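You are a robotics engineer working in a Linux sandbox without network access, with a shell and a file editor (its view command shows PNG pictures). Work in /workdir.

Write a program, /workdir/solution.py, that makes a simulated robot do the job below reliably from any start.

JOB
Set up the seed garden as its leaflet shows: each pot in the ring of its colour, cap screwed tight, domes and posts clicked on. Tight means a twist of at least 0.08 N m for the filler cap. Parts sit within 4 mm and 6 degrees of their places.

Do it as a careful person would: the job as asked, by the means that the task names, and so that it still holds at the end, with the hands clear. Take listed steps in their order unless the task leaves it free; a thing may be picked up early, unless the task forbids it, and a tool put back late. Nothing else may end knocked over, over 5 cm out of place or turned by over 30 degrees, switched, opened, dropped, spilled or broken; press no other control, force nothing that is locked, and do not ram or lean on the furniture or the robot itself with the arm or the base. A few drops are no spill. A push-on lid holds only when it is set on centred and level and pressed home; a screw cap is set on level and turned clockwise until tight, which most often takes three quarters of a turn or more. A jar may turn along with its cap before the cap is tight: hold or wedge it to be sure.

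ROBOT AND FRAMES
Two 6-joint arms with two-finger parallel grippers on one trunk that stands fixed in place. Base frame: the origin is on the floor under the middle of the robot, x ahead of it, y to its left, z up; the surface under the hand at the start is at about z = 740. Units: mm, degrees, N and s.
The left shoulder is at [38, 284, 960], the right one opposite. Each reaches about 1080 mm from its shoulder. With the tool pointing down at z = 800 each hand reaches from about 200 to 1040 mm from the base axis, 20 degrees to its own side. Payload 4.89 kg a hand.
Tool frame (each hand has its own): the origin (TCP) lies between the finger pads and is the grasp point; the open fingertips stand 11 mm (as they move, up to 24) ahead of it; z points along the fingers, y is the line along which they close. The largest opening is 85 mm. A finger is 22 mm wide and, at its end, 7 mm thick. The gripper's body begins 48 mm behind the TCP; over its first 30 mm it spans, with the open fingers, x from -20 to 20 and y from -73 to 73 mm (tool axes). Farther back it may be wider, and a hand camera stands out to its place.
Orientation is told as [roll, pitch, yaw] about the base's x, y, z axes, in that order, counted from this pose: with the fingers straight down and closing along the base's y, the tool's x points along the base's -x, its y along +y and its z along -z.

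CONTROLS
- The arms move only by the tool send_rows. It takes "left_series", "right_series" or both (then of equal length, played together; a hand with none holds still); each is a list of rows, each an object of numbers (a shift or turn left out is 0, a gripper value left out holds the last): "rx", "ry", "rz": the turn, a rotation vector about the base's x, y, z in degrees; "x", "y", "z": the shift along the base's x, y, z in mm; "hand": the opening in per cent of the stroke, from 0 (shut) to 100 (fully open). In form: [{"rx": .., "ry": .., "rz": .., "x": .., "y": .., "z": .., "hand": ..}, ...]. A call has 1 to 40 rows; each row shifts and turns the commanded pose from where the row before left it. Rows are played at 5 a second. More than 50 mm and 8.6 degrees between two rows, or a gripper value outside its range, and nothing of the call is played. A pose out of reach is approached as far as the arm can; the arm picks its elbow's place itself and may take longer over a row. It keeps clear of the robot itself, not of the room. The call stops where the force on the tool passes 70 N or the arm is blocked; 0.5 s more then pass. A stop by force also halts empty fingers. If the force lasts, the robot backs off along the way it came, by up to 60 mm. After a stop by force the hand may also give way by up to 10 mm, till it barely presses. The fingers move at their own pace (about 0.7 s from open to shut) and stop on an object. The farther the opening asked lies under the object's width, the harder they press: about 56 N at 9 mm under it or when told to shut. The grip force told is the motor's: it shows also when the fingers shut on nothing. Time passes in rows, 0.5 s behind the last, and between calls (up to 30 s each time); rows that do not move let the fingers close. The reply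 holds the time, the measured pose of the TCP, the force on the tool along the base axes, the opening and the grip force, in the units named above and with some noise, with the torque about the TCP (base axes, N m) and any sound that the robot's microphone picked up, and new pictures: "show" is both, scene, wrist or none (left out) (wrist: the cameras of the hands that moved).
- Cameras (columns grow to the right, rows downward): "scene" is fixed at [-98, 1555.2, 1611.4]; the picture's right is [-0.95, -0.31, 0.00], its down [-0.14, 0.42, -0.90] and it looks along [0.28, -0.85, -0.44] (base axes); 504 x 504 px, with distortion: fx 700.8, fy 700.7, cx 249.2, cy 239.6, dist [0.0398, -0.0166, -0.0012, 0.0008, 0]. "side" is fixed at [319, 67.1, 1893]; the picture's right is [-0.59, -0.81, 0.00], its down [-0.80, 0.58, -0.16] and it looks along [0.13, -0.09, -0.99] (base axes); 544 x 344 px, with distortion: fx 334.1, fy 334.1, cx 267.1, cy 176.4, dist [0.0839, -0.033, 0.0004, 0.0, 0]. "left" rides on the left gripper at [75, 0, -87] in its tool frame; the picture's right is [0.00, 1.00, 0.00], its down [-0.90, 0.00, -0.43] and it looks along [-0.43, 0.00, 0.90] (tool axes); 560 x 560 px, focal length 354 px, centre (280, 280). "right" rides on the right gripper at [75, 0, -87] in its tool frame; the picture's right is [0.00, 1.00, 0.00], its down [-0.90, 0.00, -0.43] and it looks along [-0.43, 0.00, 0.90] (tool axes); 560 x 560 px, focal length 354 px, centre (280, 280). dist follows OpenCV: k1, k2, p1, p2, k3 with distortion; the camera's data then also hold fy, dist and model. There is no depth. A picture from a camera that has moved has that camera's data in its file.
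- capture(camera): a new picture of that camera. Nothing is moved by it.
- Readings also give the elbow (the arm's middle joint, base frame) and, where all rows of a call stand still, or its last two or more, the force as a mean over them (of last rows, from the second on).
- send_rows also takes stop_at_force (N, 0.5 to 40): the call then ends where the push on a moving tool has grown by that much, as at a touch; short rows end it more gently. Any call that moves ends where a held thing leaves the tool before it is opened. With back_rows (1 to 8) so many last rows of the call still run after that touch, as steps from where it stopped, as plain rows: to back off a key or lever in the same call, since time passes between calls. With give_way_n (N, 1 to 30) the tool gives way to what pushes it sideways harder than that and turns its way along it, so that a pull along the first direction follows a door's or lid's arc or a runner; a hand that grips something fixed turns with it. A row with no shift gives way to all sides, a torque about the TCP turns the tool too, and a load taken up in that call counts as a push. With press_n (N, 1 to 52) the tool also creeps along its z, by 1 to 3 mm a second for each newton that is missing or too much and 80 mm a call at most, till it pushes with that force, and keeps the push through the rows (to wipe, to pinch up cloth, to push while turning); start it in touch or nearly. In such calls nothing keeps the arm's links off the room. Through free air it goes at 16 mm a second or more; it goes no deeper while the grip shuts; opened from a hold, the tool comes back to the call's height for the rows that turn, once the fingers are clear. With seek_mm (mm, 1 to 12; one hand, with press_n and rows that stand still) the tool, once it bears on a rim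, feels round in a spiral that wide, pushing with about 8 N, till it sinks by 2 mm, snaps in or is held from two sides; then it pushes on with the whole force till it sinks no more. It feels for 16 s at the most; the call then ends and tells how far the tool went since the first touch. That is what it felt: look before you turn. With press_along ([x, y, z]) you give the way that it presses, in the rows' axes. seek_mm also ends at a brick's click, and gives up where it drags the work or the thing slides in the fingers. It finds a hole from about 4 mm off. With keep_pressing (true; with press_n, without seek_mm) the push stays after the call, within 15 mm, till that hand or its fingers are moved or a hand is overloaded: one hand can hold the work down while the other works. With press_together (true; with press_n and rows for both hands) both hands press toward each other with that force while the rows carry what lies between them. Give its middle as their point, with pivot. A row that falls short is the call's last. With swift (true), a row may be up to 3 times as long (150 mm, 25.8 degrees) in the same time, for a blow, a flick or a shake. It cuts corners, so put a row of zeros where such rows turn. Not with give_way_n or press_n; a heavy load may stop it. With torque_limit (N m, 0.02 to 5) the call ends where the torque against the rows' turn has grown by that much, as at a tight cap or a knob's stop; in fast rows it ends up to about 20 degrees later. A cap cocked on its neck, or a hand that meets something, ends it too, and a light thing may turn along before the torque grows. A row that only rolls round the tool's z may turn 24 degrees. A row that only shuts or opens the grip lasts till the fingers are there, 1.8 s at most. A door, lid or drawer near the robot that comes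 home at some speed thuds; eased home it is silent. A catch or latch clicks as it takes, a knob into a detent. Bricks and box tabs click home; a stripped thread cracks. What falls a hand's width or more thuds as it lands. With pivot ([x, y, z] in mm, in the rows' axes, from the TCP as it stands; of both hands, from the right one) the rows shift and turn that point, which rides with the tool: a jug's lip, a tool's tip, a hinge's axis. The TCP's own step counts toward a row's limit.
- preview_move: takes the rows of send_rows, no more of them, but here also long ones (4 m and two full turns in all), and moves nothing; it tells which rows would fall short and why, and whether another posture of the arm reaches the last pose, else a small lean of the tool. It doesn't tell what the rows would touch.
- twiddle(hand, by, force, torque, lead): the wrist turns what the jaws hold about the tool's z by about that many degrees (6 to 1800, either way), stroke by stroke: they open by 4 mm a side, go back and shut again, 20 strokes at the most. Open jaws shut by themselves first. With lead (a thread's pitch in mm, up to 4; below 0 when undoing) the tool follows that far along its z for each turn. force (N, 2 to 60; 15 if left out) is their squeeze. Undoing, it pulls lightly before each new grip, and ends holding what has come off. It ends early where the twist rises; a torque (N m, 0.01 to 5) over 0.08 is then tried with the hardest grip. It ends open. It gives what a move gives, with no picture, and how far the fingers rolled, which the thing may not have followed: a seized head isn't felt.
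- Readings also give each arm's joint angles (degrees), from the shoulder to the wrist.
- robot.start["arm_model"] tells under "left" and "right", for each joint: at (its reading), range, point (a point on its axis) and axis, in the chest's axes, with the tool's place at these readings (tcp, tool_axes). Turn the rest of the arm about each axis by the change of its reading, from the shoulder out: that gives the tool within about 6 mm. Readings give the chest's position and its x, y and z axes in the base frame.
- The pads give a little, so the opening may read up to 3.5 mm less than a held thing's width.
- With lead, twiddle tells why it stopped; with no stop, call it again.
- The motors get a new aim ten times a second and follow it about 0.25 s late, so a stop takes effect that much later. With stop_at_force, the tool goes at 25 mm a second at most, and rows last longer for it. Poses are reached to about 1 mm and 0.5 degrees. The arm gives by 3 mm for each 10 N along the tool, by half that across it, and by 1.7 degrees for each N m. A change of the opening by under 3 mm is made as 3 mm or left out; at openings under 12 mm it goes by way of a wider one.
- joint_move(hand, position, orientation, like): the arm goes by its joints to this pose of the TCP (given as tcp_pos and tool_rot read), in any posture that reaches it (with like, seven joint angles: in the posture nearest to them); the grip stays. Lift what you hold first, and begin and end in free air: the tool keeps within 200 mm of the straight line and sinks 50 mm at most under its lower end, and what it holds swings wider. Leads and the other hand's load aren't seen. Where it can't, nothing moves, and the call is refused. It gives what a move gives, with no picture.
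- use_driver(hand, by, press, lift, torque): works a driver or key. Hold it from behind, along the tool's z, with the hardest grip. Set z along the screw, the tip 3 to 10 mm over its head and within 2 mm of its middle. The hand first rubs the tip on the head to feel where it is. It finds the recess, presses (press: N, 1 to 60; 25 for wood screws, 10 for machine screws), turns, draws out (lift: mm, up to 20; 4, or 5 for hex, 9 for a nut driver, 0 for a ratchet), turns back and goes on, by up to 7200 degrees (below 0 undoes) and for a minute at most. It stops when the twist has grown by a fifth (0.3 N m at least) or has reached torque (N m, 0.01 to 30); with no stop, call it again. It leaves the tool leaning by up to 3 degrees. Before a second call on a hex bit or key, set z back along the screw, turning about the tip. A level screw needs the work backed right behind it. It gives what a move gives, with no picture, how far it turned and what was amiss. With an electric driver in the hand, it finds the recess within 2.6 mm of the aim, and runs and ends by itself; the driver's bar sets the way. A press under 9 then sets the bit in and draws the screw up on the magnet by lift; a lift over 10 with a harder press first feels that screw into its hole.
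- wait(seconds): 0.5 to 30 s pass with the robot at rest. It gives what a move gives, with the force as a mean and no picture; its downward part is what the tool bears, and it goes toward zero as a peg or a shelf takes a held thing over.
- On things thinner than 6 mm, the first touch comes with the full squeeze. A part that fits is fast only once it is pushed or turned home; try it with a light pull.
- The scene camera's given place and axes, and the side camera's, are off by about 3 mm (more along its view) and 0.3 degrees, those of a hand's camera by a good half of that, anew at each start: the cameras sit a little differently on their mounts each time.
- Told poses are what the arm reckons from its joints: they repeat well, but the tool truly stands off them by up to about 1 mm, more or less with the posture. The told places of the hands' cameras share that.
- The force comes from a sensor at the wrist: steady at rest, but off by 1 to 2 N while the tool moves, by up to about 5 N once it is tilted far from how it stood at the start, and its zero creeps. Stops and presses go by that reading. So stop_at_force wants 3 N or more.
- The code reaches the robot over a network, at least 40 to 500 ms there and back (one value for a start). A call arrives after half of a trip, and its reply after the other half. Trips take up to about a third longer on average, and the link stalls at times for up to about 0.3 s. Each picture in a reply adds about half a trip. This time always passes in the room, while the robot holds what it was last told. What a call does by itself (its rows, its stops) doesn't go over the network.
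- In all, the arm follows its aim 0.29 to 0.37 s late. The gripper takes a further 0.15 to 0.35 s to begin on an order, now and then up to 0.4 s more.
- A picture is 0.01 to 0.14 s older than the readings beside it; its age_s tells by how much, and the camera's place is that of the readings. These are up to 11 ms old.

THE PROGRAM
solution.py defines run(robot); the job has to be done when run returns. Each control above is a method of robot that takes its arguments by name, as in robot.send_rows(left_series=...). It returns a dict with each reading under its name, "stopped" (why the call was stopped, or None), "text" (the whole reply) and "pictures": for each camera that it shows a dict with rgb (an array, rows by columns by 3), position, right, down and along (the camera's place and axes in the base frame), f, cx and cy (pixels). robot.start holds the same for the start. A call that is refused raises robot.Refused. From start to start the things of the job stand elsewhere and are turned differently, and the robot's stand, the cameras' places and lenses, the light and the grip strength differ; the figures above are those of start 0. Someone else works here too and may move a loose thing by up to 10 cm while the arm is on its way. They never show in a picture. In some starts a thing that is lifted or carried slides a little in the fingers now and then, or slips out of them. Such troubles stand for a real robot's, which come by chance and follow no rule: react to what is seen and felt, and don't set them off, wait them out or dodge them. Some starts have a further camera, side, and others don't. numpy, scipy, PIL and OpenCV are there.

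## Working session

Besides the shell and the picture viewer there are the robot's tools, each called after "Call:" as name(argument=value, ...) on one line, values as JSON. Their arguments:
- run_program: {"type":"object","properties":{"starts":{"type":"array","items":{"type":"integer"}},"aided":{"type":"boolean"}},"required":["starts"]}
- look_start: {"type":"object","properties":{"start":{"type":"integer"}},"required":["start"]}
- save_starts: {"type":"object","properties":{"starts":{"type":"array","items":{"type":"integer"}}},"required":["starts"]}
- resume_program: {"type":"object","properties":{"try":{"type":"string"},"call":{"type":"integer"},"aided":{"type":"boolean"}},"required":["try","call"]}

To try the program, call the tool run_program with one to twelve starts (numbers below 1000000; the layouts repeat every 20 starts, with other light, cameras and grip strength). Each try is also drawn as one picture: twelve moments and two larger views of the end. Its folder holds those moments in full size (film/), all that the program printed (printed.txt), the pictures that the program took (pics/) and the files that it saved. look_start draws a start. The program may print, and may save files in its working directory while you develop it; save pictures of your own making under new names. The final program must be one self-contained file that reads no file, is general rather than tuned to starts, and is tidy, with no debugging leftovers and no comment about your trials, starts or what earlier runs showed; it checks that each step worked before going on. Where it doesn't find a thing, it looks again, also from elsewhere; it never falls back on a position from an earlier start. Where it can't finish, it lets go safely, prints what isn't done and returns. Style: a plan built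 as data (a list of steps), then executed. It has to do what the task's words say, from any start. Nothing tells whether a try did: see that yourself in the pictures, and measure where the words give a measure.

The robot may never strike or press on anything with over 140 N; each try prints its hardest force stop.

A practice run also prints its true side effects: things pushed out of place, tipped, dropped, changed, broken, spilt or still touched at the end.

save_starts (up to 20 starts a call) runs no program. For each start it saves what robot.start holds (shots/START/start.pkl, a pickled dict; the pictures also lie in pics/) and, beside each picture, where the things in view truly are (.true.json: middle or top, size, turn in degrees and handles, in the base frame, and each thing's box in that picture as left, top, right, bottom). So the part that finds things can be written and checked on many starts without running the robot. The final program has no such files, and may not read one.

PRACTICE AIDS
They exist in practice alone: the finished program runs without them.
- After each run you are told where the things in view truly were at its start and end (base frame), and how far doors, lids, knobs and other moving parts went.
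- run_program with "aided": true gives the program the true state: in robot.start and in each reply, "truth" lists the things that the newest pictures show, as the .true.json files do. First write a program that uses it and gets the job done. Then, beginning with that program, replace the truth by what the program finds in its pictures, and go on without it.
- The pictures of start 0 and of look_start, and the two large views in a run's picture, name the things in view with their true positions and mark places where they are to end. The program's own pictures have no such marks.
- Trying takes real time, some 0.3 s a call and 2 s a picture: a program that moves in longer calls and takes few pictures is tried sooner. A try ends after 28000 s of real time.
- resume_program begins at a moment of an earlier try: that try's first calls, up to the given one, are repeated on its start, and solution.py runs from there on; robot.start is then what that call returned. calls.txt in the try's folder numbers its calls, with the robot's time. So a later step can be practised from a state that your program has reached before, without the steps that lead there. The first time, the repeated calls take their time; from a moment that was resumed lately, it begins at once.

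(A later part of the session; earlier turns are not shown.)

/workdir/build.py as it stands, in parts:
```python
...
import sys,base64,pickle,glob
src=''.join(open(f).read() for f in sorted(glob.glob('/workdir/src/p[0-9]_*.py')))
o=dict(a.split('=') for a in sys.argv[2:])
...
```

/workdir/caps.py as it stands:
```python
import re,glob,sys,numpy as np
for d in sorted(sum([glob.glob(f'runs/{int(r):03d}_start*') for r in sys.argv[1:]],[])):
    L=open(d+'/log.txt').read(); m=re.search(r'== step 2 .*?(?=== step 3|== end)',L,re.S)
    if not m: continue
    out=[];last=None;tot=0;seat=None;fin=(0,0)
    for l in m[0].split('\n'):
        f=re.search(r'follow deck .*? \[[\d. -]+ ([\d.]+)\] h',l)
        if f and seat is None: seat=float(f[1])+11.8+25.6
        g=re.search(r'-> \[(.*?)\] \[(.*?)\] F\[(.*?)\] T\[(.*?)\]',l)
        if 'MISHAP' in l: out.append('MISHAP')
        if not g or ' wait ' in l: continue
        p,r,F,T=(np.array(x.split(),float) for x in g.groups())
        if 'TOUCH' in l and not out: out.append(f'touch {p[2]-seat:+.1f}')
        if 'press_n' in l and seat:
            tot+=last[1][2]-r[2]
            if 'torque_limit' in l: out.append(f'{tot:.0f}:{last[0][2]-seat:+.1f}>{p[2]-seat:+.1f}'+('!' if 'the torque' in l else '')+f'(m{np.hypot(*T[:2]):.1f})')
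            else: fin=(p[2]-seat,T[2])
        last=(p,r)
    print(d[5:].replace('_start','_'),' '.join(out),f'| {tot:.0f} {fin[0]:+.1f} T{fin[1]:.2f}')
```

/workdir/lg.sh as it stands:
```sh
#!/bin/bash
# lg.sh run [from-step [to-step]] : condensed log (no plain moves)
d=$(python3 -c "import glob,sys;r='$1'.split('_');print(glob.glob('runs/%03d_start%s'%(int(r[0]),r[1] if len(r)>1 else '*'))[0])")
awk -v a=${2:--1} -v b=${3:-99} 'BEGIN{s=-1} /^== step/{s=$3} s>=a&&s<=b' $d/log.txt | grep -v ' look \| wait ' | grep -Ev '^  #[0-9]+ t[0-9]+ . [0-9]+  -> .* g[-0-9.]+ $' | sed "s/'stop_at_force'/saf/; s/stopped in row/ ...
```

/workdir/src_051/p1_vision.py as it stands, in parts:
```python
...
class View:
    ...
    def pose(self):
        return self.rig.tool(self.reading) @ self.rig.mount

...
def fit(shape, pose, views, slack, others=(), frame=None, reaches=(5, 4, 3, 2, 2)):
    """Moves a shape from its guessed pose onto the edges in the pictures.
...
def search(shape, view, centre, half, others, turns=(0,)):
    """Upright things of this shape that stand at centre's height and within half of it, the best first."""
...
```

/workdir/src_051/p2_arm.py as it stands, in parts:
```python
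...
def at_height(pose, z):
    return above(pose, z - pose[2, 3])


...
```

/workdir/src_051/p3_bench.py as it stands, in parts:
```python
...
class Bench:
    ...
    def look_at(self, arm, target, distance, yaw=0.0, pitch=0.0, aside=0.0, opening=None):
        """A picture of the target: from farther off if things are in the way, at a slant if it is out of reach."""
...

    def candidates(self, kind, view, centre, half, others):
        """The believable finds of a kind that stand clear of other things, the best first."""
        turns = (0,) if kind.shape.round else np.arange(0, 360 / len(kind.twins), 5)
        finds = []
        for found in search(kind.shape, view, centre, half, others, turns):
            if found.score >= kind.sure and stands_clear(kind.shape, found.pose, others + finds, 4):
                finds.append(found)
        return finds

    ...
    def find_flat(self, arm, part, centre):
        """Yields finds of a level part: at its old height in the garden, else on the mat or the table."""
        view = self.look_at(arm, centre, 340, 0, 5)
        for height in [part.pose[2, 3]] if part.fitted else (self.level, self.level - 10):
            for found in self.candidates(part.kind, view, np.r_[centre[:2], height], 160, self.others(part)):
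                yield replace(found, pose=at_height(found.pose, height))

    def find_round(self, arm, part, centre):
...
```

View /tmp/s718.png

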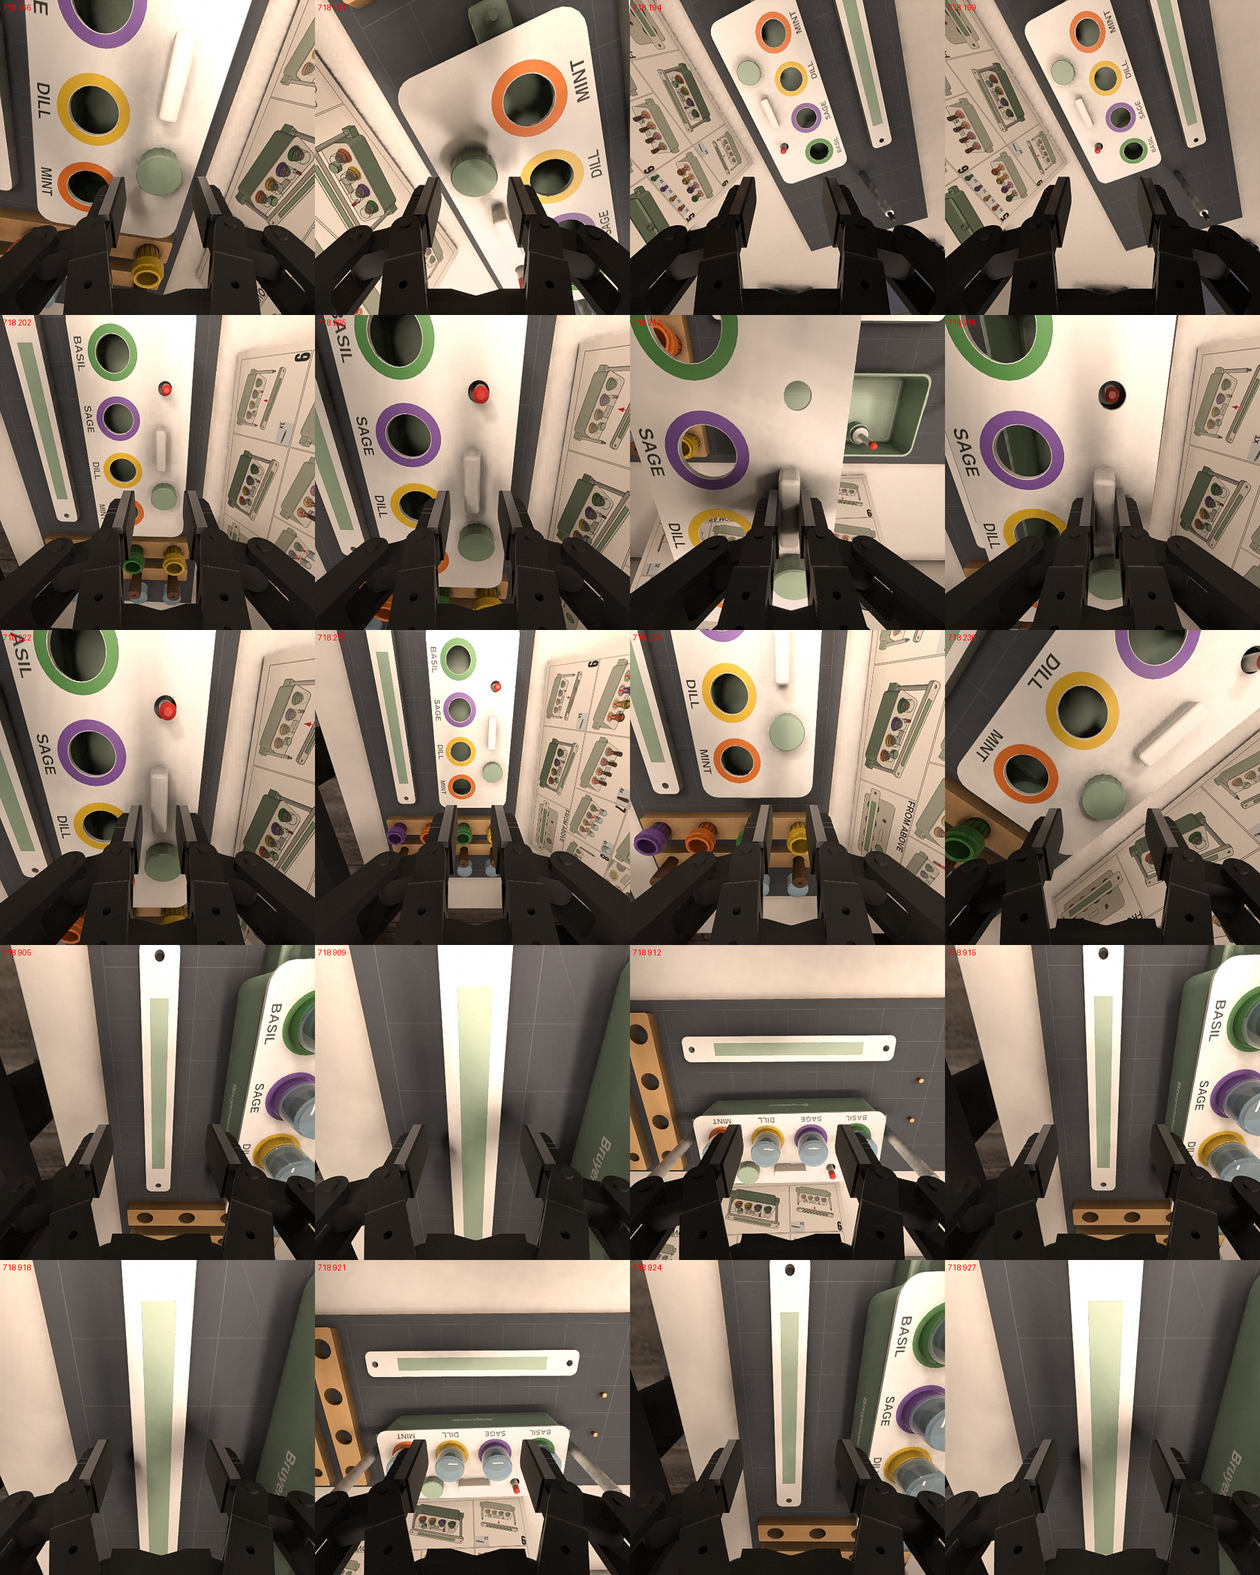

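View /tmp/s717.png

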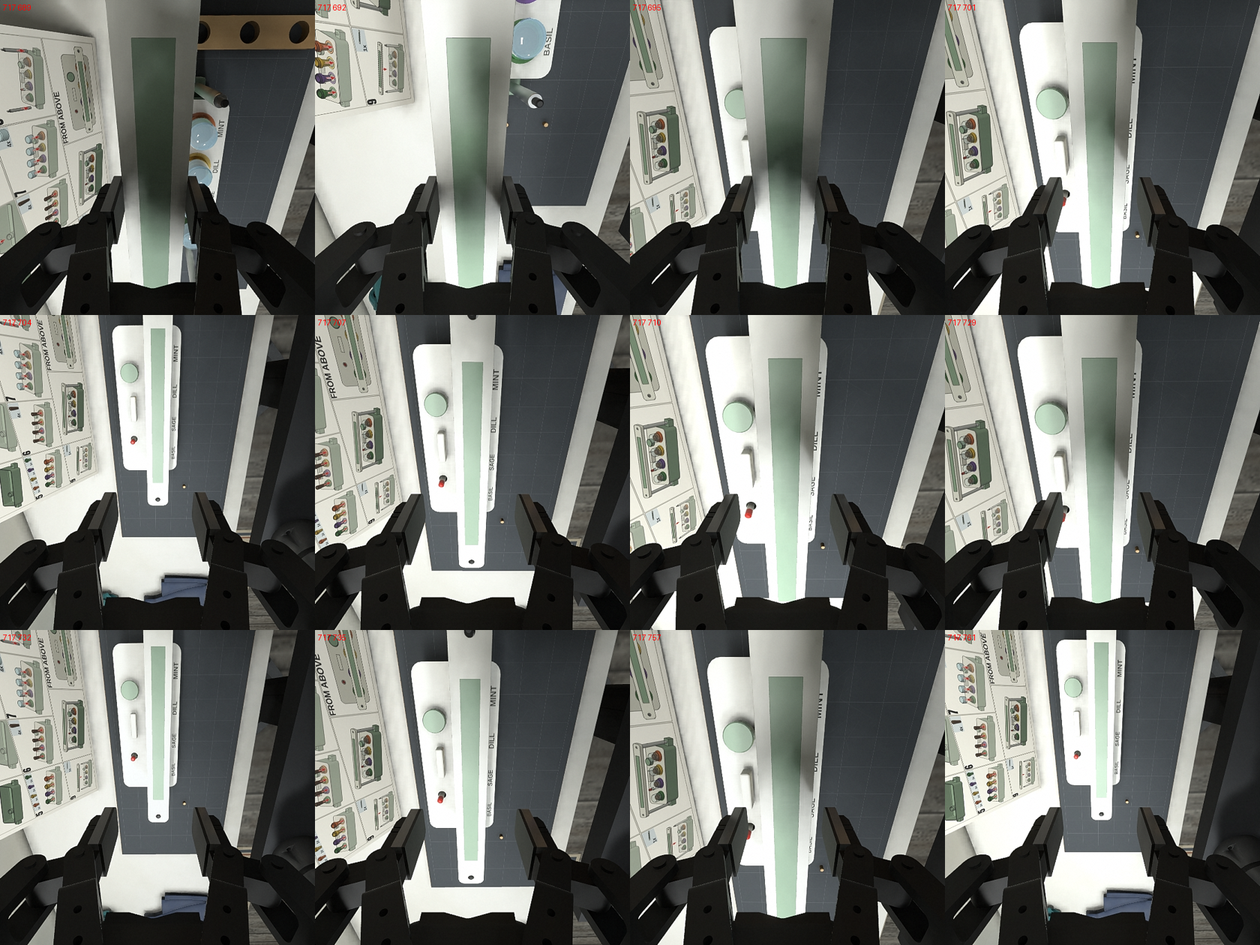

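```bash
cd /workdir && cat > /tmp/e.py <<'EOF'
import sys; sys.path.insert(0,'/workdir'); from ed import sub
sub('p3', '''    def candidates(self, kind, view, centre, half, others):
        """The believable finds of a kind that stand clear of other things, the best first."""
        turns = (0,) if kind.shape.round else np.arange(0, 360 / len(kind.twins), 5)
        finds = []
        for found in search(kind.shape, view, centre, half, others, turns):
            if found''', '''    def candidates(self, kind, view, centre, half, others, askew=False):
        """The believable finds of a kind that stand clear of other things, the best first."""
        turns = (0,) if kind.shape.round else np.arange(0, 360 / len(kind.twins), 5)
        finds = []
        for found in search(kind.shape, view, centre, half, others, turns):
            if askew:
                found = fit(kind.shape, found.pose, [view], (3, 3, 3, 1.5, 1.5, 2), others)
            if found''')
sub('p3', '''        """Yields finds of a level part: at its old height in the garden, else on the mat or the table."""
        view = self.look_at(arm, centre, 340, 0, 5)
        for height in [part.pose[2, 3]] if part.fitted else (self.level, self.level - 10):
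            for found in self.candidates(part.kind, view, np.r_[centre[:2], height], 160, self.others(part)):
                yield replace(found, pose=at_height(found.pose, height))
''', '''        """Yields finds of a flat part: at its old height in the garden, else on mat or table, or askew on its seat."""
        view, others = self.look_at(arm, centre, 340, 0, 5), self.others(part)
        for height in [part.pose[2, 3]] if part.fitted else (self.level, self.level - 10):
            for found in self.candidates(part.kind, view, np.r_[centre[:2], height], 160, others):
                yield replace(found, pose=at_height(found.pose, height))
        if not part.fitted and part.seat is not None:
            yield from self.candidates(part.kind, view, np.r_[centre[:2], part.seat[2, 3] + 5], 160, others, askew=True)
''')
EOF
python3 /tmp/e.py && python3 build.py dev snap=1; grep -n "^COLOURS" -A14 src/p1_vision.py; sed -n '/def agreement/,/^def robust_step/p' src/p1_vision.py
```

```text
347:COLOURS = {
348-    "sage": (143, 24, 0, 0.08, 0.42, 0.12, 2), "red": (1, 9, 0, 0.42, 2, 0.2, 2),
349-    "green": (119, 16, 2, 0.22, 2, 0.05, 2), "purple": (266, 18, 0, 0.22, 2, 0.05, 2),
350-    "yellow": (48, 12, 19, 0.36, 2, 0.12, 2), "orange": (19, 11, 2, 0.45, 2, 0.12, 2),
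351-    "brown": (23, 8, 0, 0.25, 0.75, 0.05, 0.85), "blue": (203, 18, 0, 0.07, 0.5, 0.15, 2)}
352-
353-
354-def white_of(rgb):
355-    """The camera's colour cast: roughly from the black hand at the picture's foot, then from what is light and grey."""
356-    foot, pixels = rgb[-36:].reshape(-1, 3), rgb[::4, ::4].reshape(-1, 3)
357-    hand = foot[foot.sum(axis=1) <= np.median(foot.sum(axis=1))].mean(axis=0)
358-    light = pixels[(pixels.max(axis=1) > 90) & (pixels.max(axis=1) < 245)]
359-    cast, casts = (hand / hand.mean()) ** 0.7, light / light.mean(axis=1, keepdims=True)
360-    for tolerance in (0.06, 0.04, 0.03):
361-        cast = np.median(np.vstack([cast, casts[np.linalg.norm(casts - cast, axis=1) < tolerance]]), axis=0)
    def agreement(self, pixels, normals, cues, reach, blur=0.0):
        """How well the two sides of each edge point bear out its cue, from -1 to 1.

        The edge points run along the first axis."""
        result = np.zeros(pixels.shape[:-1])
        for cue in set(cues):
            chosen = cues == cue
            inside, outside = (read(self.map(cue, blur), pixels[chosen] + side * reach * normals[chosen])
                               for side in (-1, 1))
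            step = inside - outside
            if cue not in COLOURS:
                step = {"light": step, "dark": -step, "any": np.abs(step)}[cue].max(axis=-1)
                step = step / np.minimum(0.02 + 0.08 * (inside + outside).mean(axis=-1), 0.12)
            result[chosen] = np.clip(step, -1, 1)
        return result

    def find_edges(self, pixels, normals, cues, reach):
        """For each edge point the offset along its normal to the likeliest edge, and that edge's quality."""
        offsets = np.arange(-reach - 1, reach + 1.01, 0.5)
        line = pixels[:, None] + offsets[:, None] * normals[:, None]
        sideways = normals[:, None, ::-1] * [1, -1]
        profile = sum(read(self.rgb, line + step * sideways) for step in (-1, 0, 1)) / 3
        slope = np.linalg.norm(profile[:, 2:] - profile[:, :-2], axis=2)
        before, here, after = slope[:, :-2], slope[:, 1:-1], slope[:, 2:]
        offsets, line = offsets[2:-2], line[:, 2:-2]
        quality = np.clip(2 * self.agreement(line, np.broadcast_to(normals[:, None], line.shape), cues, 2.0), 0, 1)
        quality *= np.clip(here / 0.02 - 0.5, 0, 1) * ((here >= before) & (here > after))
        best = np.argmax(quality * np.sqrt(here) * np.exp(-(offsets / reach) ** 2), axis=1)
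        pick = np.arange(len(best)), best
        fine = 0.25 * (before - after)[pick] / np.minimum((before - 2 * here + after)[pick], -1e-6)
        inside, outside = (np.clip((read(self.rgb, line[pick] + side * normals).min(axis=1) - 0.93) / 0.06, 0, 1)
                           for side in (-3, 3))   # overexposed white spreads over its edge
        return offsets[best] + np.clip(fine, -0.25, 0.25) + 0.55 * (outside - inside), quality[pick]


# ---------------------------------------------------------------------------- finding and measuring

def visible_outline(shape, pose, view, others):
    """The edge points, in the base frame, that neither the thing itself nor anything else hides."""
    eye = origin(view.pose)
    points, tangents, outs, cues = shape.outline(carry(inverse(pose), eye))
    points, tangents, outs = carry(pose, points), tangents @ pose[:3, :3].T, outs @ pose[:3, :3].T
    steps = np.r_[2.5:100:2.5, 100:length(eye - origin(pose)):5]
    rays = points[:, None] + steps[:, None] * unit(eye - points)[:, None]
    seen = read(view.free, view.project(points)) > 0.99
    seen &= Thing(shape, pose).gap(rays).min(axis=1) > -0.6
    for other in others:
        if length((origin(other.pose) - origin(pose))[:2]) < shape.radius + other.shape.radius + 160:
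            seen[seen] &= other.gap(rays[seen]).min(axis=1, initial=1) > -0.3
    return points[seen], tangents[seen], outs[seen], cues[seen]


def rate(shape, pose, views, others=()):
    """The share of the visible outline that the pictures bear out.

    Little outline earns little, and so does a thing of the wrong colour."""
    found, coloured = [], []
    for view in views:
        points, tangents, outs, cues = visible_outline(shape, pose, view, others)
        crown = view.project(carry(pose, shape.crown))
        showing = read(view.free, crown)
        if shape.tint and showing @ read(view.map(shape.tint), crown) < 0.45 * showing.sum():
            return 0.0
        pixels, normals = view.project_edges(points, tangents, outs)
        offsets, quality = view.find_edges(pixels, normals, cues, 2.5)
        found.extend(quality * np.exp(-(offsets / 1.3) ** 4))
        for colour in COLOURS.keys() & set(cues):
            coloured.extend(read(view.map(colour), (pixels - 2 * normals)[cues == colour]))
    share = sum(found) / max(len(found), 20 if shape.round else 70)
    return float(min(share, 0.25 + np.mean(coloured)) if len(coloured) > 10 else share)


def match(shape, pose, view, others, reach):
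    """The visible edge points, their normals in the picture, and the offsets and qualities of the edges found."""
    points, tangents, outs, cues = visible_outline(shape, pose, view, others)
    pixels, normals = view.project_edges(points, tangents, outs)
    return points, normals, *view.find_edges(pixels, normals, cues, reach)


def robust_step(rows, misses, weights, prior, reach):
```

Call:
run_program(starts=[717,718,714], aided=true)

```text
start 717: the program ran to its end; ended at 1098 s after 717 calls; force stops 0; side effects: none; picture: runs/060_start717/film.png
truly, at the start (base frame, mm): garden tank middle [488.0, 19.0, 787.0], turned -92.0 degrees; level float middle [550.0, 246.0, 790.0], turned -92.0 degrees; grow deck middle [438.0, 366.0, 765.0], turned -2.0 degrees; green net pot middle [460.0, -215.0, 780.0], turned -92.0 degrees; seed sponge middle [306.0, -281.0, 783.0], turned -92.0 degrees; purple net pot middle [308.0, -211.0, 780.0], turned -92.0 degrees; seed sponge middle [382.0, -283.0, 783.0], turned -92.0 degrees; yellow net pot middle [536.0, -217.0, 780.0], turned -92.0 degrees; seed sponge middle [458.0, -285.0, 783.0], turned -92.0 degrees; orange net pot middle [384.0, -213.0, 780.0], turned -92.0 degrees; seed sponge middle [534.0, -287.0, 783.0], turned -92.0 degrees; lamp bar middle [338.0, 24.0, 757.0], turned -92.0 degrees; filler cap middle [330.0, 252.0, 758.0], turned -92.0 degrees; sprouting dome middle [304.0, -351.0, 765.0], turned -92.0 degrees; sprouting dome middle [380.0, -353.0, 765.0], turned -92.0 degrees; sprouting dome middle [456.0, -355.0, 765.0], turned -92.0 degrees
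truly, at the end (base frame, mm): garden tank middle [485.0, 19.0, 787.0], turned -90.0 degrees; level float middle [519.0, 85.0, 812.0], turned -120.0 degrees; grow deck middle [487.0, 18.0, 833.0], turned -90.0 degrees; green net pot middle [467.0, 118.0, 817.0], turned -46.0 degrees; seed sponge middle [467.0, 118.0, 823.0], turned -92.0 degrees; purple net pot middle [467.0, 52.0, 817.0], turned -151.0 degrees; seed sponge middle [468.0, -80.0, 823.0], turned -92.0 degrees; yellow net pot middle [467.0, -14.0, 817.0], turned -136.0 degrees; seed sponge middle [467.0, -14.0, 823.0], turned -91.0 degrees; orange net pot middle [468.0, -81.0, 817.0], turned -91.0 degrees; seed sponge middle [467.0, 52.0, 823.0], turned -99.0 degrees; lamp bar middle [466.0, 20.0, 927.0], turned -90.0 degrees; filler cap middle [521.0, -48.0, 837.0], turned 140.0 degrees; sprouting dome middle [468.0, -81.0, 857.0], turned -106.0 degrees; sprouting dome middle [467.0, -14.0, 857.0], turned -151.0 degrees; sprouting dome middle [467.0, 118.0, 857.0], turned -46.0 degrees
Taking it up again: the cap has been moved
Taking it up again: the lamp bar does not sit in its place
The seed garden is set up.

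start 718: the program ran to its end; ended at 1084 s after 667 calls; force stops 0; side effects: none; picture: runs/060_start718/film.png
truly, at the start (base frame, mm): garden tank middle [526.0, 137.0, 787.0], turned -90.0 degrees; level float middle [580.0, 365.0, 790.0], turned -90.0 degrees; grow deck middle [464.0, 482.0, 765.0], turned 0.0 degrees; green net pot middle [506.0, -98.0, 780.0], turned -90.0 degrees; seed sponge middle [354.0, -169.0, 783.0], turned -90.0 degrees; purple net pot middle [354.0, -99.0, 780.0], turned -90.0 degrees; seed sponge middle [430.0, -168.0, 783.0], turned -90.0 degrees; yellow net pot middle [582.0, -98.0, 780.0], turned -90.0 degrees; seed sponge middle [506.0, -168.0, 783.0], turned -90.0 degrees; orange net pot middle [430.0, -98.0, 780.0], turned -90.0 degrees; seed sponge middle [582.0, -168.0, 783.0], turned -90.0 degrees; lamp bar middle [376.0, 136.0, 757.0], turned -90.0 degrees; filler cap middle [360.0, 364.0, 758.0], turned -90.0 degrees; sprouting dome middle [354.0, -239.0, 765.0], turned -90.0 degrees; sprouting dome middle [430.0, -238.0, 765.0], turned -90.0 degrees; sprouting dome middle [506.0, -238.0, 765.0], turned -90.0 degrees
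truly, at the end (base frame, mm): garden tank middle [529.0, 140.0, 787.0], turned -94.0 degrees; level float middle [567.0, 203.0, 812.0], turned -141.0 degrees; grow deck middle [530.0, 141.0, 833.0], turned -94.0 degrees; green net pot middle [518.0, 242.0, 817.0], turned -78.0 degrees; seed sponge middle [517.0, 242.0, 823.0], turned -93.0 degrees; purple net pot middle [513.0, 177.0, 817.0], turned -105.0 degrees; seed sponge middle [504.0, 45.0, 823.0], turned -95.0 degrees; yellow net pot middle [509.0, 111.0, 817.0], turned 12.0 degrees; seed sponge middle [508.0, 112.0, 823.0], turned -94.0 degrees; orange net pot middle [504.0, 45.0, 817.0], turned -95.0 degrees; seed sponge middle [513.0, 178.0, 823.0], turned -95.0 degrees; lamp bar middle [508.0, 142.0, 927.0], turned -94.0 degrees; filler cap middle [559.0, 73.0, 837.0], turned 139.0 degrees; sprouting dome middle [504.0, 45.0, 857.0], turned -124.0 degrees; sprouting dome middle [513.0, 177.0, 857.0], turned -94.0 degrees; sprouting dome middle [509.0, 111.0, 857.0], turned -93.0 degrees
Taking it up again: the lamp bar does not sit in its place
The seed garden is set up.

start 714: the program ran to its end; ended at 1097 s after 597 calls; force stops 0; side effects: none; picture: runs/060_start714/film.png
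truly, at the start (base frame, mm): garden tank middle [533.0, 29.0, 787.0], turned -89.0 degrees; level float middle [585.0, 257.0, 790.0], turned -89.0 degrees; grow deck middle [469.0, 373.0, 765.0], turned 1.0 degrees; green net pot middle [513.0, -207.0, 780.0], turned -89.0 degrees; seed sponge middle [362.0, -278.0, 783.0], turned -89.0 degrees; purple net pot middle [361.0, -208.0, 780.0], turned -89.0 degrees; seed sponge middle [438.0, -277.0, 783.0], turned -89.0 degrees; yellow net pot middle [589.0, -206.0, 780.0], turned -89.0 degrees; seed sponge middle [514.0, -277.0, 783.0], turned -89.0 degrees; orange net pot middle [437.0, -207.0, 780.0], turned -89.0 degrees; seed sponge middle [590.0, -276.0, 783.0], turned -89.0 degrees; lamp bar middle [383.0, 27.0, 757.0], turned -89.0 degrees; filler cap middle [365.0, 255.0, 758.0], turned -89.0 degrees; sprouting dome middle [363.0, -348.0, 765.0], turned -89.0 degrees; sprouting dome middle [439.0, -347.0, 765.0], turned -89.0 degrees; sprouting dome middle [515.0, -347.0, 765.0], turned -89.0 degrees
truly, at the end (base frame, mm): garden tank middle [533.0, 28.0, 787.0], turned -89.0 degrees; level float middle [567.0, 95.0, 812.0], turned -44.0 degrees; grow deck middle [533.0, 27.0, 833.0], turned -89.0 degrees; green net pot middle [513.0, 125.0, 817.0], turned -134.0 degrees; seed sponge middle [512.0, 126.0, 823.0], turned -89.0 degrees; purple net pot middle [513.0, 60.0, 817.0], turned -133.0 degrees; seed sponge middle [515.0, -71.0, 823.0], turned -88.0 degrees; yellow net pot middle [515.0, -6.0, 817.0], turned 48.0 degrees; seed sponge middle [515.0, -5.0, 823.0], turned -87.0 degrees; orange net pot middle [516.0, -71.0, 817.0], turned -88.0 degrees; seed sponge middle [513.0, 61.0, 823.0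], turned -88.0 degrees; lamp bar middle [514.0, 27.0, 927.0], turned -89.0 degrees; filler cap middle [568.0, -39.0, 837.0], turned 57.0 degrees; sprouting dome middle [516.0, -71.0, 857.0], turned -14.0 degrees; sprouting dome middle [513.0, 60.0, 857.0], turned -29.0 degrees; sprouting dome middle [515.0, -6.0, 857.0], turned -88.0 degrees
The seed garden is set up.
```

```bash
cd /workdir && python3 caps.py 60; for s in 717 718 714; do echo "=== $s"; W=175 ./lg.sh 60_$s 18 18 | grep -v "g5[0-9]\.[0-9] $\|-> .* g0\.[0-9] $"; done
```

```text
060_714 touch +2.7 36:+2.7>+2.3(m0.0) 196:+2.7>+1.2(m0.1) 356:+2.2>+0.8(m0.1) 516:+2.7>+1.6(m0.0) 526:+2.0>+1.9!(m0.1) | 529 +1.9 T0.12
060_717 MISHAP 124:+3.6>+1.2(m0.1) 284:+2.6>+1.1(m0.1) 443:+2.5>+1.2(m0.1) 520:+2.1>+1.5!(m0.0) | 528 +1.5 T0.10
060_718 touch +2.9 111:+2.9>-4.1!(m0.1) 280:+2.9>+1.5(m0.1) 440:+2.8>+1.2(m0.1) 512:+2.7>+2.1!(m0.1) | 520 +2.0 T0.10
=== 717
== step 18 lamp bar -> post 1  (call 661, real 1509s)
     follow lamp bar [664] 0.97 [338.7 23.5 750.7] h88.5 l0.0 d[0.8 2.8 0.0]  TRUE[0 -1 -1] tilt0
     follow lamp bar [664, 667] 0.98 [338.7 23.3 750.7] h88.5 l0.0 d[-0.0 -0.2 0.0]  TRUE[0 -0 -1] tilt0
  #669 t1024 l 3 [28.0] -> [337.4 -11.2 776.2] [0.0 -0.1 88.6] F[0.1 -0.1 0.8] T[0.320 -0.030 0.020] w40.0 g44.6 
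     follow deck [673] 0.59 [486.4 17.8 818.9] h-89.6 l0.0 d[-0.4 -0.1 0.0]  TRUE[1 0 -0] tilt0
     follow post 1 [673] 0.74 [466.0 -138.0 780.2] h-89.4 l0.0 d[-0.1 -1.1 0.0] 
     follow deck [676] 0.29 [486.9 18.2 818.9] h-89.7 l0.0 d[0.6 0.4 0.0]  TRUE[0 -0 -0] tilt0
     follow post 2 [676] 0.87 [464.1 176.3 780.2] h-89.4 l0.0 d[0.5 -0.1 0.0] 
     load lamp bar [676] 0.86 [528.8 254.0 1010.2] h90.4 l0.2 d[-0.1 0.2 0.1] in hand [-34.6 -0.2 25.6] [0.0 0.2 0.1] TRUE[0 0 -0] tilt0
     load lamp bar [679] 0.89 [464.8 18.5 958.3] h90.5 l0.2 d[-0.0 0.0 0.2] in hand [-34.6 -0.2 25.9] [0.0 -0.1 0.1] TRUE[0 1 -0] tilt0
  #682 t1042 l 15 {saf: 5} -> [465.2 -15.6 946.3] [-0.1 -0.1 90.6] F[0.3 -0.5 0.7] T[0.150 0.010 -0.010] w40.0 g44.7 row 13: TOUCH
     follow deck [688] 0.25 [486.3 18.5 818.9] h-89.6 l0.0 d[-0.0 0.7 0.0]  TRUE[1 -0 -0] tilt0
     sits lamp bar [688, 685] 0.86 [465.1 19.1 920.1] h90.6 l1.6 d[0.0 -0.0 -0.2]  TRUE[-0 0 -0] tilt0
     follow lamp bar [691] 0.67 [464.7 19.9 920.1] h90.5 l1.6 d[-0.4 0.8 0.0]  TRUE[0 -1 -0] tilt0
     follow lamp bar [691, 694] 0.75 [464.7 19.7 920.1] h90.5 l1.6 d[0.0 -0.2 0.0]  TRUE[0 -0 -0] tilt0
  #696 t1068 l 3 [28.0] -> [464.6 53.4 945.8] [0.5 1.6 -89.6] F[0.3 -0.6 0.5] T[0.130 0.040 0.000] w40.0 g44.6 
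  MISHAP the lamp bar does not sit in its place
== step 18 lamp bar -> post 1  (call 696, real 1582s)
     follow deck [700] 0.33 [485.2 18.0 818.9] h-89.4 l0.0 d[-1.2 0.2 0.0]  TRUE[2 -0 -0] tilt0
     follow post 1 [700] 0.86 [465.9 -137.8 780.2] h-89.4 l0.0 d[-0.2 0.3 0.0] 
     follow deck [703] 0.86 [486.9 18.4 818.9] h-89.7 l0.0 d[0.5 0.6 0.0]  TRUE[0 -0 -0] tilt0
     follow post 2 [703] 0.84 [464.5 176.6 780.2] h-89.5 l0.0 d[-0.4 -0.3 0.0] 
     load lamp bar [703] 0.96 [398.7 99.2 1008.0] h90.3 l0.1 d[0.2 0.3 2.0] in hand [-34.2 -0.1 26.8] [-0.1 -0.1 179.9] TRUE[0 -0 -1] tilt1
     load lamp bar [706] 0.94 [465.0 19.8 957.3] h90.3 l0.2 d[0.0 0.0 0.2] in hand [-34.2 -0.0 27.0] [0.2 -0.0 179.9] TRUE[-0 0 -0] tilt0
  #709 t1084 l 15 {saf: 5} -> [465.1 54.1 947.1] [0.2 -0.5 -89.8] F[0.4 -0.4 0.9] T[0.040 -0.010 0.020] w40.0 g45.2 row 13: TOUCH
     follow deck [715] 0.25 [486.4 17.8 818.9] h-89.6 l0.0 d[-0.5 -0.6 0.0]  TRUE[1 0 -0] tilt0
     sits lamp bar [715, 712] 0.88 [465.4 19.9 919.9] h90.3 l0.3 d[0.1 0.2 -0.3]  TRUE[1 0 0] tilt0
     sits lamp bar [715] 0.86 [465.3 19.8 920.2] h90.2 l0.0 d[0.0 0.1 0.0]  TRUE[1 0 -0] tilt0
== end real 1619s
=== 718
== step 18 lamp bar -> post 1  (call 602, real 1643s)
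     follow lamp bar [605] 0.97 [377.3 137.0 751.1] h90.5 l0.0 d[0.8 -2.4 0.0]  TRUE[-0 -1 -1] tilt0
     follow lamp bar [605, 608] 0.88 [377.3 136.9 751.1] h90.5 l0.0 d[-0.0 -0.2 0.0]  TRUE[-0 -1 -1] tilt0
     follow deck [614] 0.26 [529.8 142.4 819.3] h-94.0 l0.0 d[-0.3 0.5 0.0]  TRUE[0 -1 -1] tilt0
     follow post 1 [614] 0.78 [497.6 -14.7 780.6] h-93.7 l0.0 d[-0.2 0.6 0.0] 
     follow deck [617] 0.74 [529.9 142.6 819.3] h-94.1 l0.0 d[-0.2 0.7 0.0]  TRUE[0 -2 -1] tilt0
     follow post 2 [617] 0.68 [520.8 298.4 780.6] h-93.8 l0.0 d[0.5 -0.7 0.0] 
     load lamp bar [617] 0.67 [451.3 228.0 1013.1] h86.2 l0.3 d[-0.1 0.5 0.3] in hand [-34.4 -0.1 25.9] [0.4 0.1 -179.8] TRUE[-0 -1 -1] tilt0
     load lamp bar [620] 0.80 [509.1 142.3 959.6] h85.7 l0.5 d[-0.1 -0.0 -0.3] in hand [-34.5 -0.1 25.7] [0.1 0.1 -179.7] TRUE[-0 -0 -2] tilt0
  #623 t1015 l 16 {saf: 5} -> [511.8 176.8 946.8] [0.2 0.1 -94.0] F[-0.4 0.0 0.4] T[0.200 -0.030 0.030] w40.0 g53.4 row 13: TOUCH
     follow deck [629] 0.88 [530.3 142.5 819.3] h-94.1 l0.0 d[0.4 -0.1 0.0]  TRUE[-0 -1 -1] tilt0
     sits lamp bar [629, 626] 0.58 [509.5 142.7 921.1] h85.8 l0.2 d[0.1 0.6 0.5]  TRUE[-1 -1 -1] tilt0
  MISHAP the lamp bar does not sit in its place
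== step 18 lamp bar -> post 1  (call 629, real 1696s)
     follow deck [633] 0.98 [530.0 142.5 819.3] h-94.1 l0.0 d[-0.3 0.0 0.0]  TRUE[0 -2 -1] tilt0
     sits lamp bar [633, 630] 0.59 [509.2 141.5 920.1] h85.8 l0.9 d[0.1 -0.6 -0.5]  TRUE[-0 1 -0] tilt0
     search lamp bar #636 z751 2.0s 0.36 [528 42 751]; 0.28 [606 149 751]
     search lamp bar #636 z741 2.0s 0.29 [551 190 741]; 0.28 [638 155 741]
     search lamp bar #636 z926 2.2s 0.71 [507 146 925]; 0.52 [616 126 926]
     fit lamp bar [636] 0.98 [509.4 144.1 921.7] h85.3 l0.9 d[2.0 -1.6 -3.6] 
     fit lamp bar [636] 0.50 [615.9 124.5 925.2] h176.3 l0.4 d[0.1 -2.0 -0.4] 
     fit lamp bar [636] 0.29 [465.2 156.2 925.1] h156.4 l0.7 d[-0.7 -1.6 -0.5] 
     fit lamp bar [636] 0.33 [497.4 3.9 924.2] h85.3 l0.9 d[0.4 -0.3 -1.2] 
     fit lamp bar [636] 0.22 [609.9 101.5 925.2] h161.0 l0.3 d[0.5 0.2 -0.4] 
     fit lamp bar [636] 0.16 [442.7 146.6 925.1] h63.5 l1.6 d[0.1 -0.3 -0.4] 
     fit lamp bar [636] 0.15 [468.6 157.0 925.7] h79.5 l0.4 d[-0.3 -0.5 0.6] 
     fit lamp bar [636] 0.13 [439.2 129.8 926.0] h120.6 l0.8 d[0.4 -1.3 0.4] 
     follow lamp bar [639] 0.61 [509.4 142.5 921.7] h85.8 l0.9 d[0.0 -1.6 0.0]  TRUE[-0 -1 -2] tilt0
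     follow lamp bar [639] 0.88 [509.4 142.7 922.3] h85.8 l0.2 d[0.0 -1.4 0.6]  TRUE[-0 -1 -2] tilt0
     follow lamp bar [639, 642] 0.84 [509.3 142.6 922.3] h85.7 l0.2 d[-0.1 -0.0 0.0]  TRUE[-0 -1 -2] tilt0
     follow deck [648] 0.49 [530.5 141.7 819.3] h-94.1 l0.0 d[0.5 -0.8 0.0]  TRUE[-0 -1 -1] tilt0
     follow post 1 [648] 0.87 [497.5 -14.8 780.6] h-93.8 l0.0 d[0.2 -0.7 0.0] 
     follow deck [651] 0.25 [531.4 142.3 819.3] h-93.9 l0.0 d[1.4 -0.2 0.0]  TRUE[-1 -1 -1] tilt0
     follow post 2 [651] 0.87 [520.6 298.8 780.6] h-93.8 l0.0 d[-0.2 0.5 0.0] 
     load lamp bar [651] 0.87 [589.8 367.3 1012.2] h85.7 l0.0 d[0.5 0.0 1.3] in hand [-34.3 -0.0 25.3] [-0.1 0.1 -0.0] TRUE[0 -0 -0] tilt0
     load lamp bar [654] 0.92 [508.6 141.6 958.4] h85.7 l0.3 d[-0.0 -0.1 -0.1] in hand [-34.3 -0.1 25.1] [-0.1 -0.3 0.1] TRUE[0 0 -0] tilt0
  #659 t1072 l 16 {saf: 5} -> [506.0 108.2 946.3] [-0.1 0.3 85.8] F[-0.4 0.1 -0.1] T[-0.010 -0.030 0.010] w40.0 g53.7 row 13: TOUCH
     follow deck [665] 0.90 [529.7 142.4 819.3] h-94.0 l0.0 d[-0.2 -0.1 0.0]  TRUE[0 -1 -1] tilt0
     sits lamp bar [665, 662] 0.86 [508.4 142.8 921.2] h85.8 l0.4 d[-0.4 0.9 0.7]  TRUE[-0 -1 -1] tilt0
     sits lamp bar [665] 0.90 [508.2 142.9 920.6] h85.8 l0.0 d[-0.6 1.0 0.0]  TRUE[-0 -1 -1] tilt0
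== end real 1787s
=== 714
== step 18 lamp bar -> post 1  (call 568, real 1542s)
     follow lamp bar [571] 1.00 [383.5 26.5 750.3] h90.5 l0.0 d[-3.2 -2.5 0.0]  TRUE[-0 0 -0] tilt0
     follow lamp bar [571, 574] 0.99 [383.3 26.6 750.3] h90.5 l0.0 d[-0.2 0.1 0.0]  TRUE[-0 0 -0] tilt0
     follow deck [580] 0.29 [533.9 26.4 818.5] h-89.4 l0.0 d[-0.2 -0.5 0.0]  TRUE[-1 1 0] tilt0
     follow post 1 [580] 0.78 [515.6 -129.2 779.8] h-89.3 l0.0 d[0.6 -1.4 0.0] 
     follow deck [583] 0.83 [533.6 26.8 818.5] h-89.4 l0.0 d[-0.5 -0.1 0.0]  TRUE[-1 0 0] tilt0
     follow post 2 [583] 0.79 [512.3 184.8 779.8] h-89.3 l0.0 d[0.8 0.2 0.0] 
     load lamp bar [583] 0.99 [447.7 108.1 1013.8] h90.5 l0.0 d[0.3 -0.0 0.6] in hand [-33.6 0.0 26.4] [0.2 -0.7 -179.9] TRUE[-1 -0 1] tilt0
     load lamp bar [586] 0.93 [514.1 27.8 958.4] h90.5 l0.3 d[-0.0 -0.0 -0.1] in hand [-33.6 0.0 26.3] [0.5 -0.7 -179.9] TRUE[-1 0 1] tilt0
  #589 t1083 l 16 {saf: 5} -> [513.9 60.5 945.9] [-0.4 0.1 -89.4] F[-0.2 0.8 0.6] T[-0.110 -0.090 0.010] w40.0 g57.5 row 14: TOUCH
     follow deck [595] 1.00 [534.0 26.4 818.5] h-89.4 l0.0 d[0.4 -0.5 0.0]  TRUE[-1 1 0] tilt0
     sits lamp bar [595, 592] 0.93 [514.0 27.0 919.4] h90.6 l0.1 d[-0.2 -0.3 -0.3]  TRUE[0 -0 1] tilt0
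     sits lamp bar [595] 0.97 [514.3 26.9 919.8] h90.5 l0.0 d[0.1 -0.4 0.0]  TRUE[-0 0 0] tilt0
== end real 1600s
```

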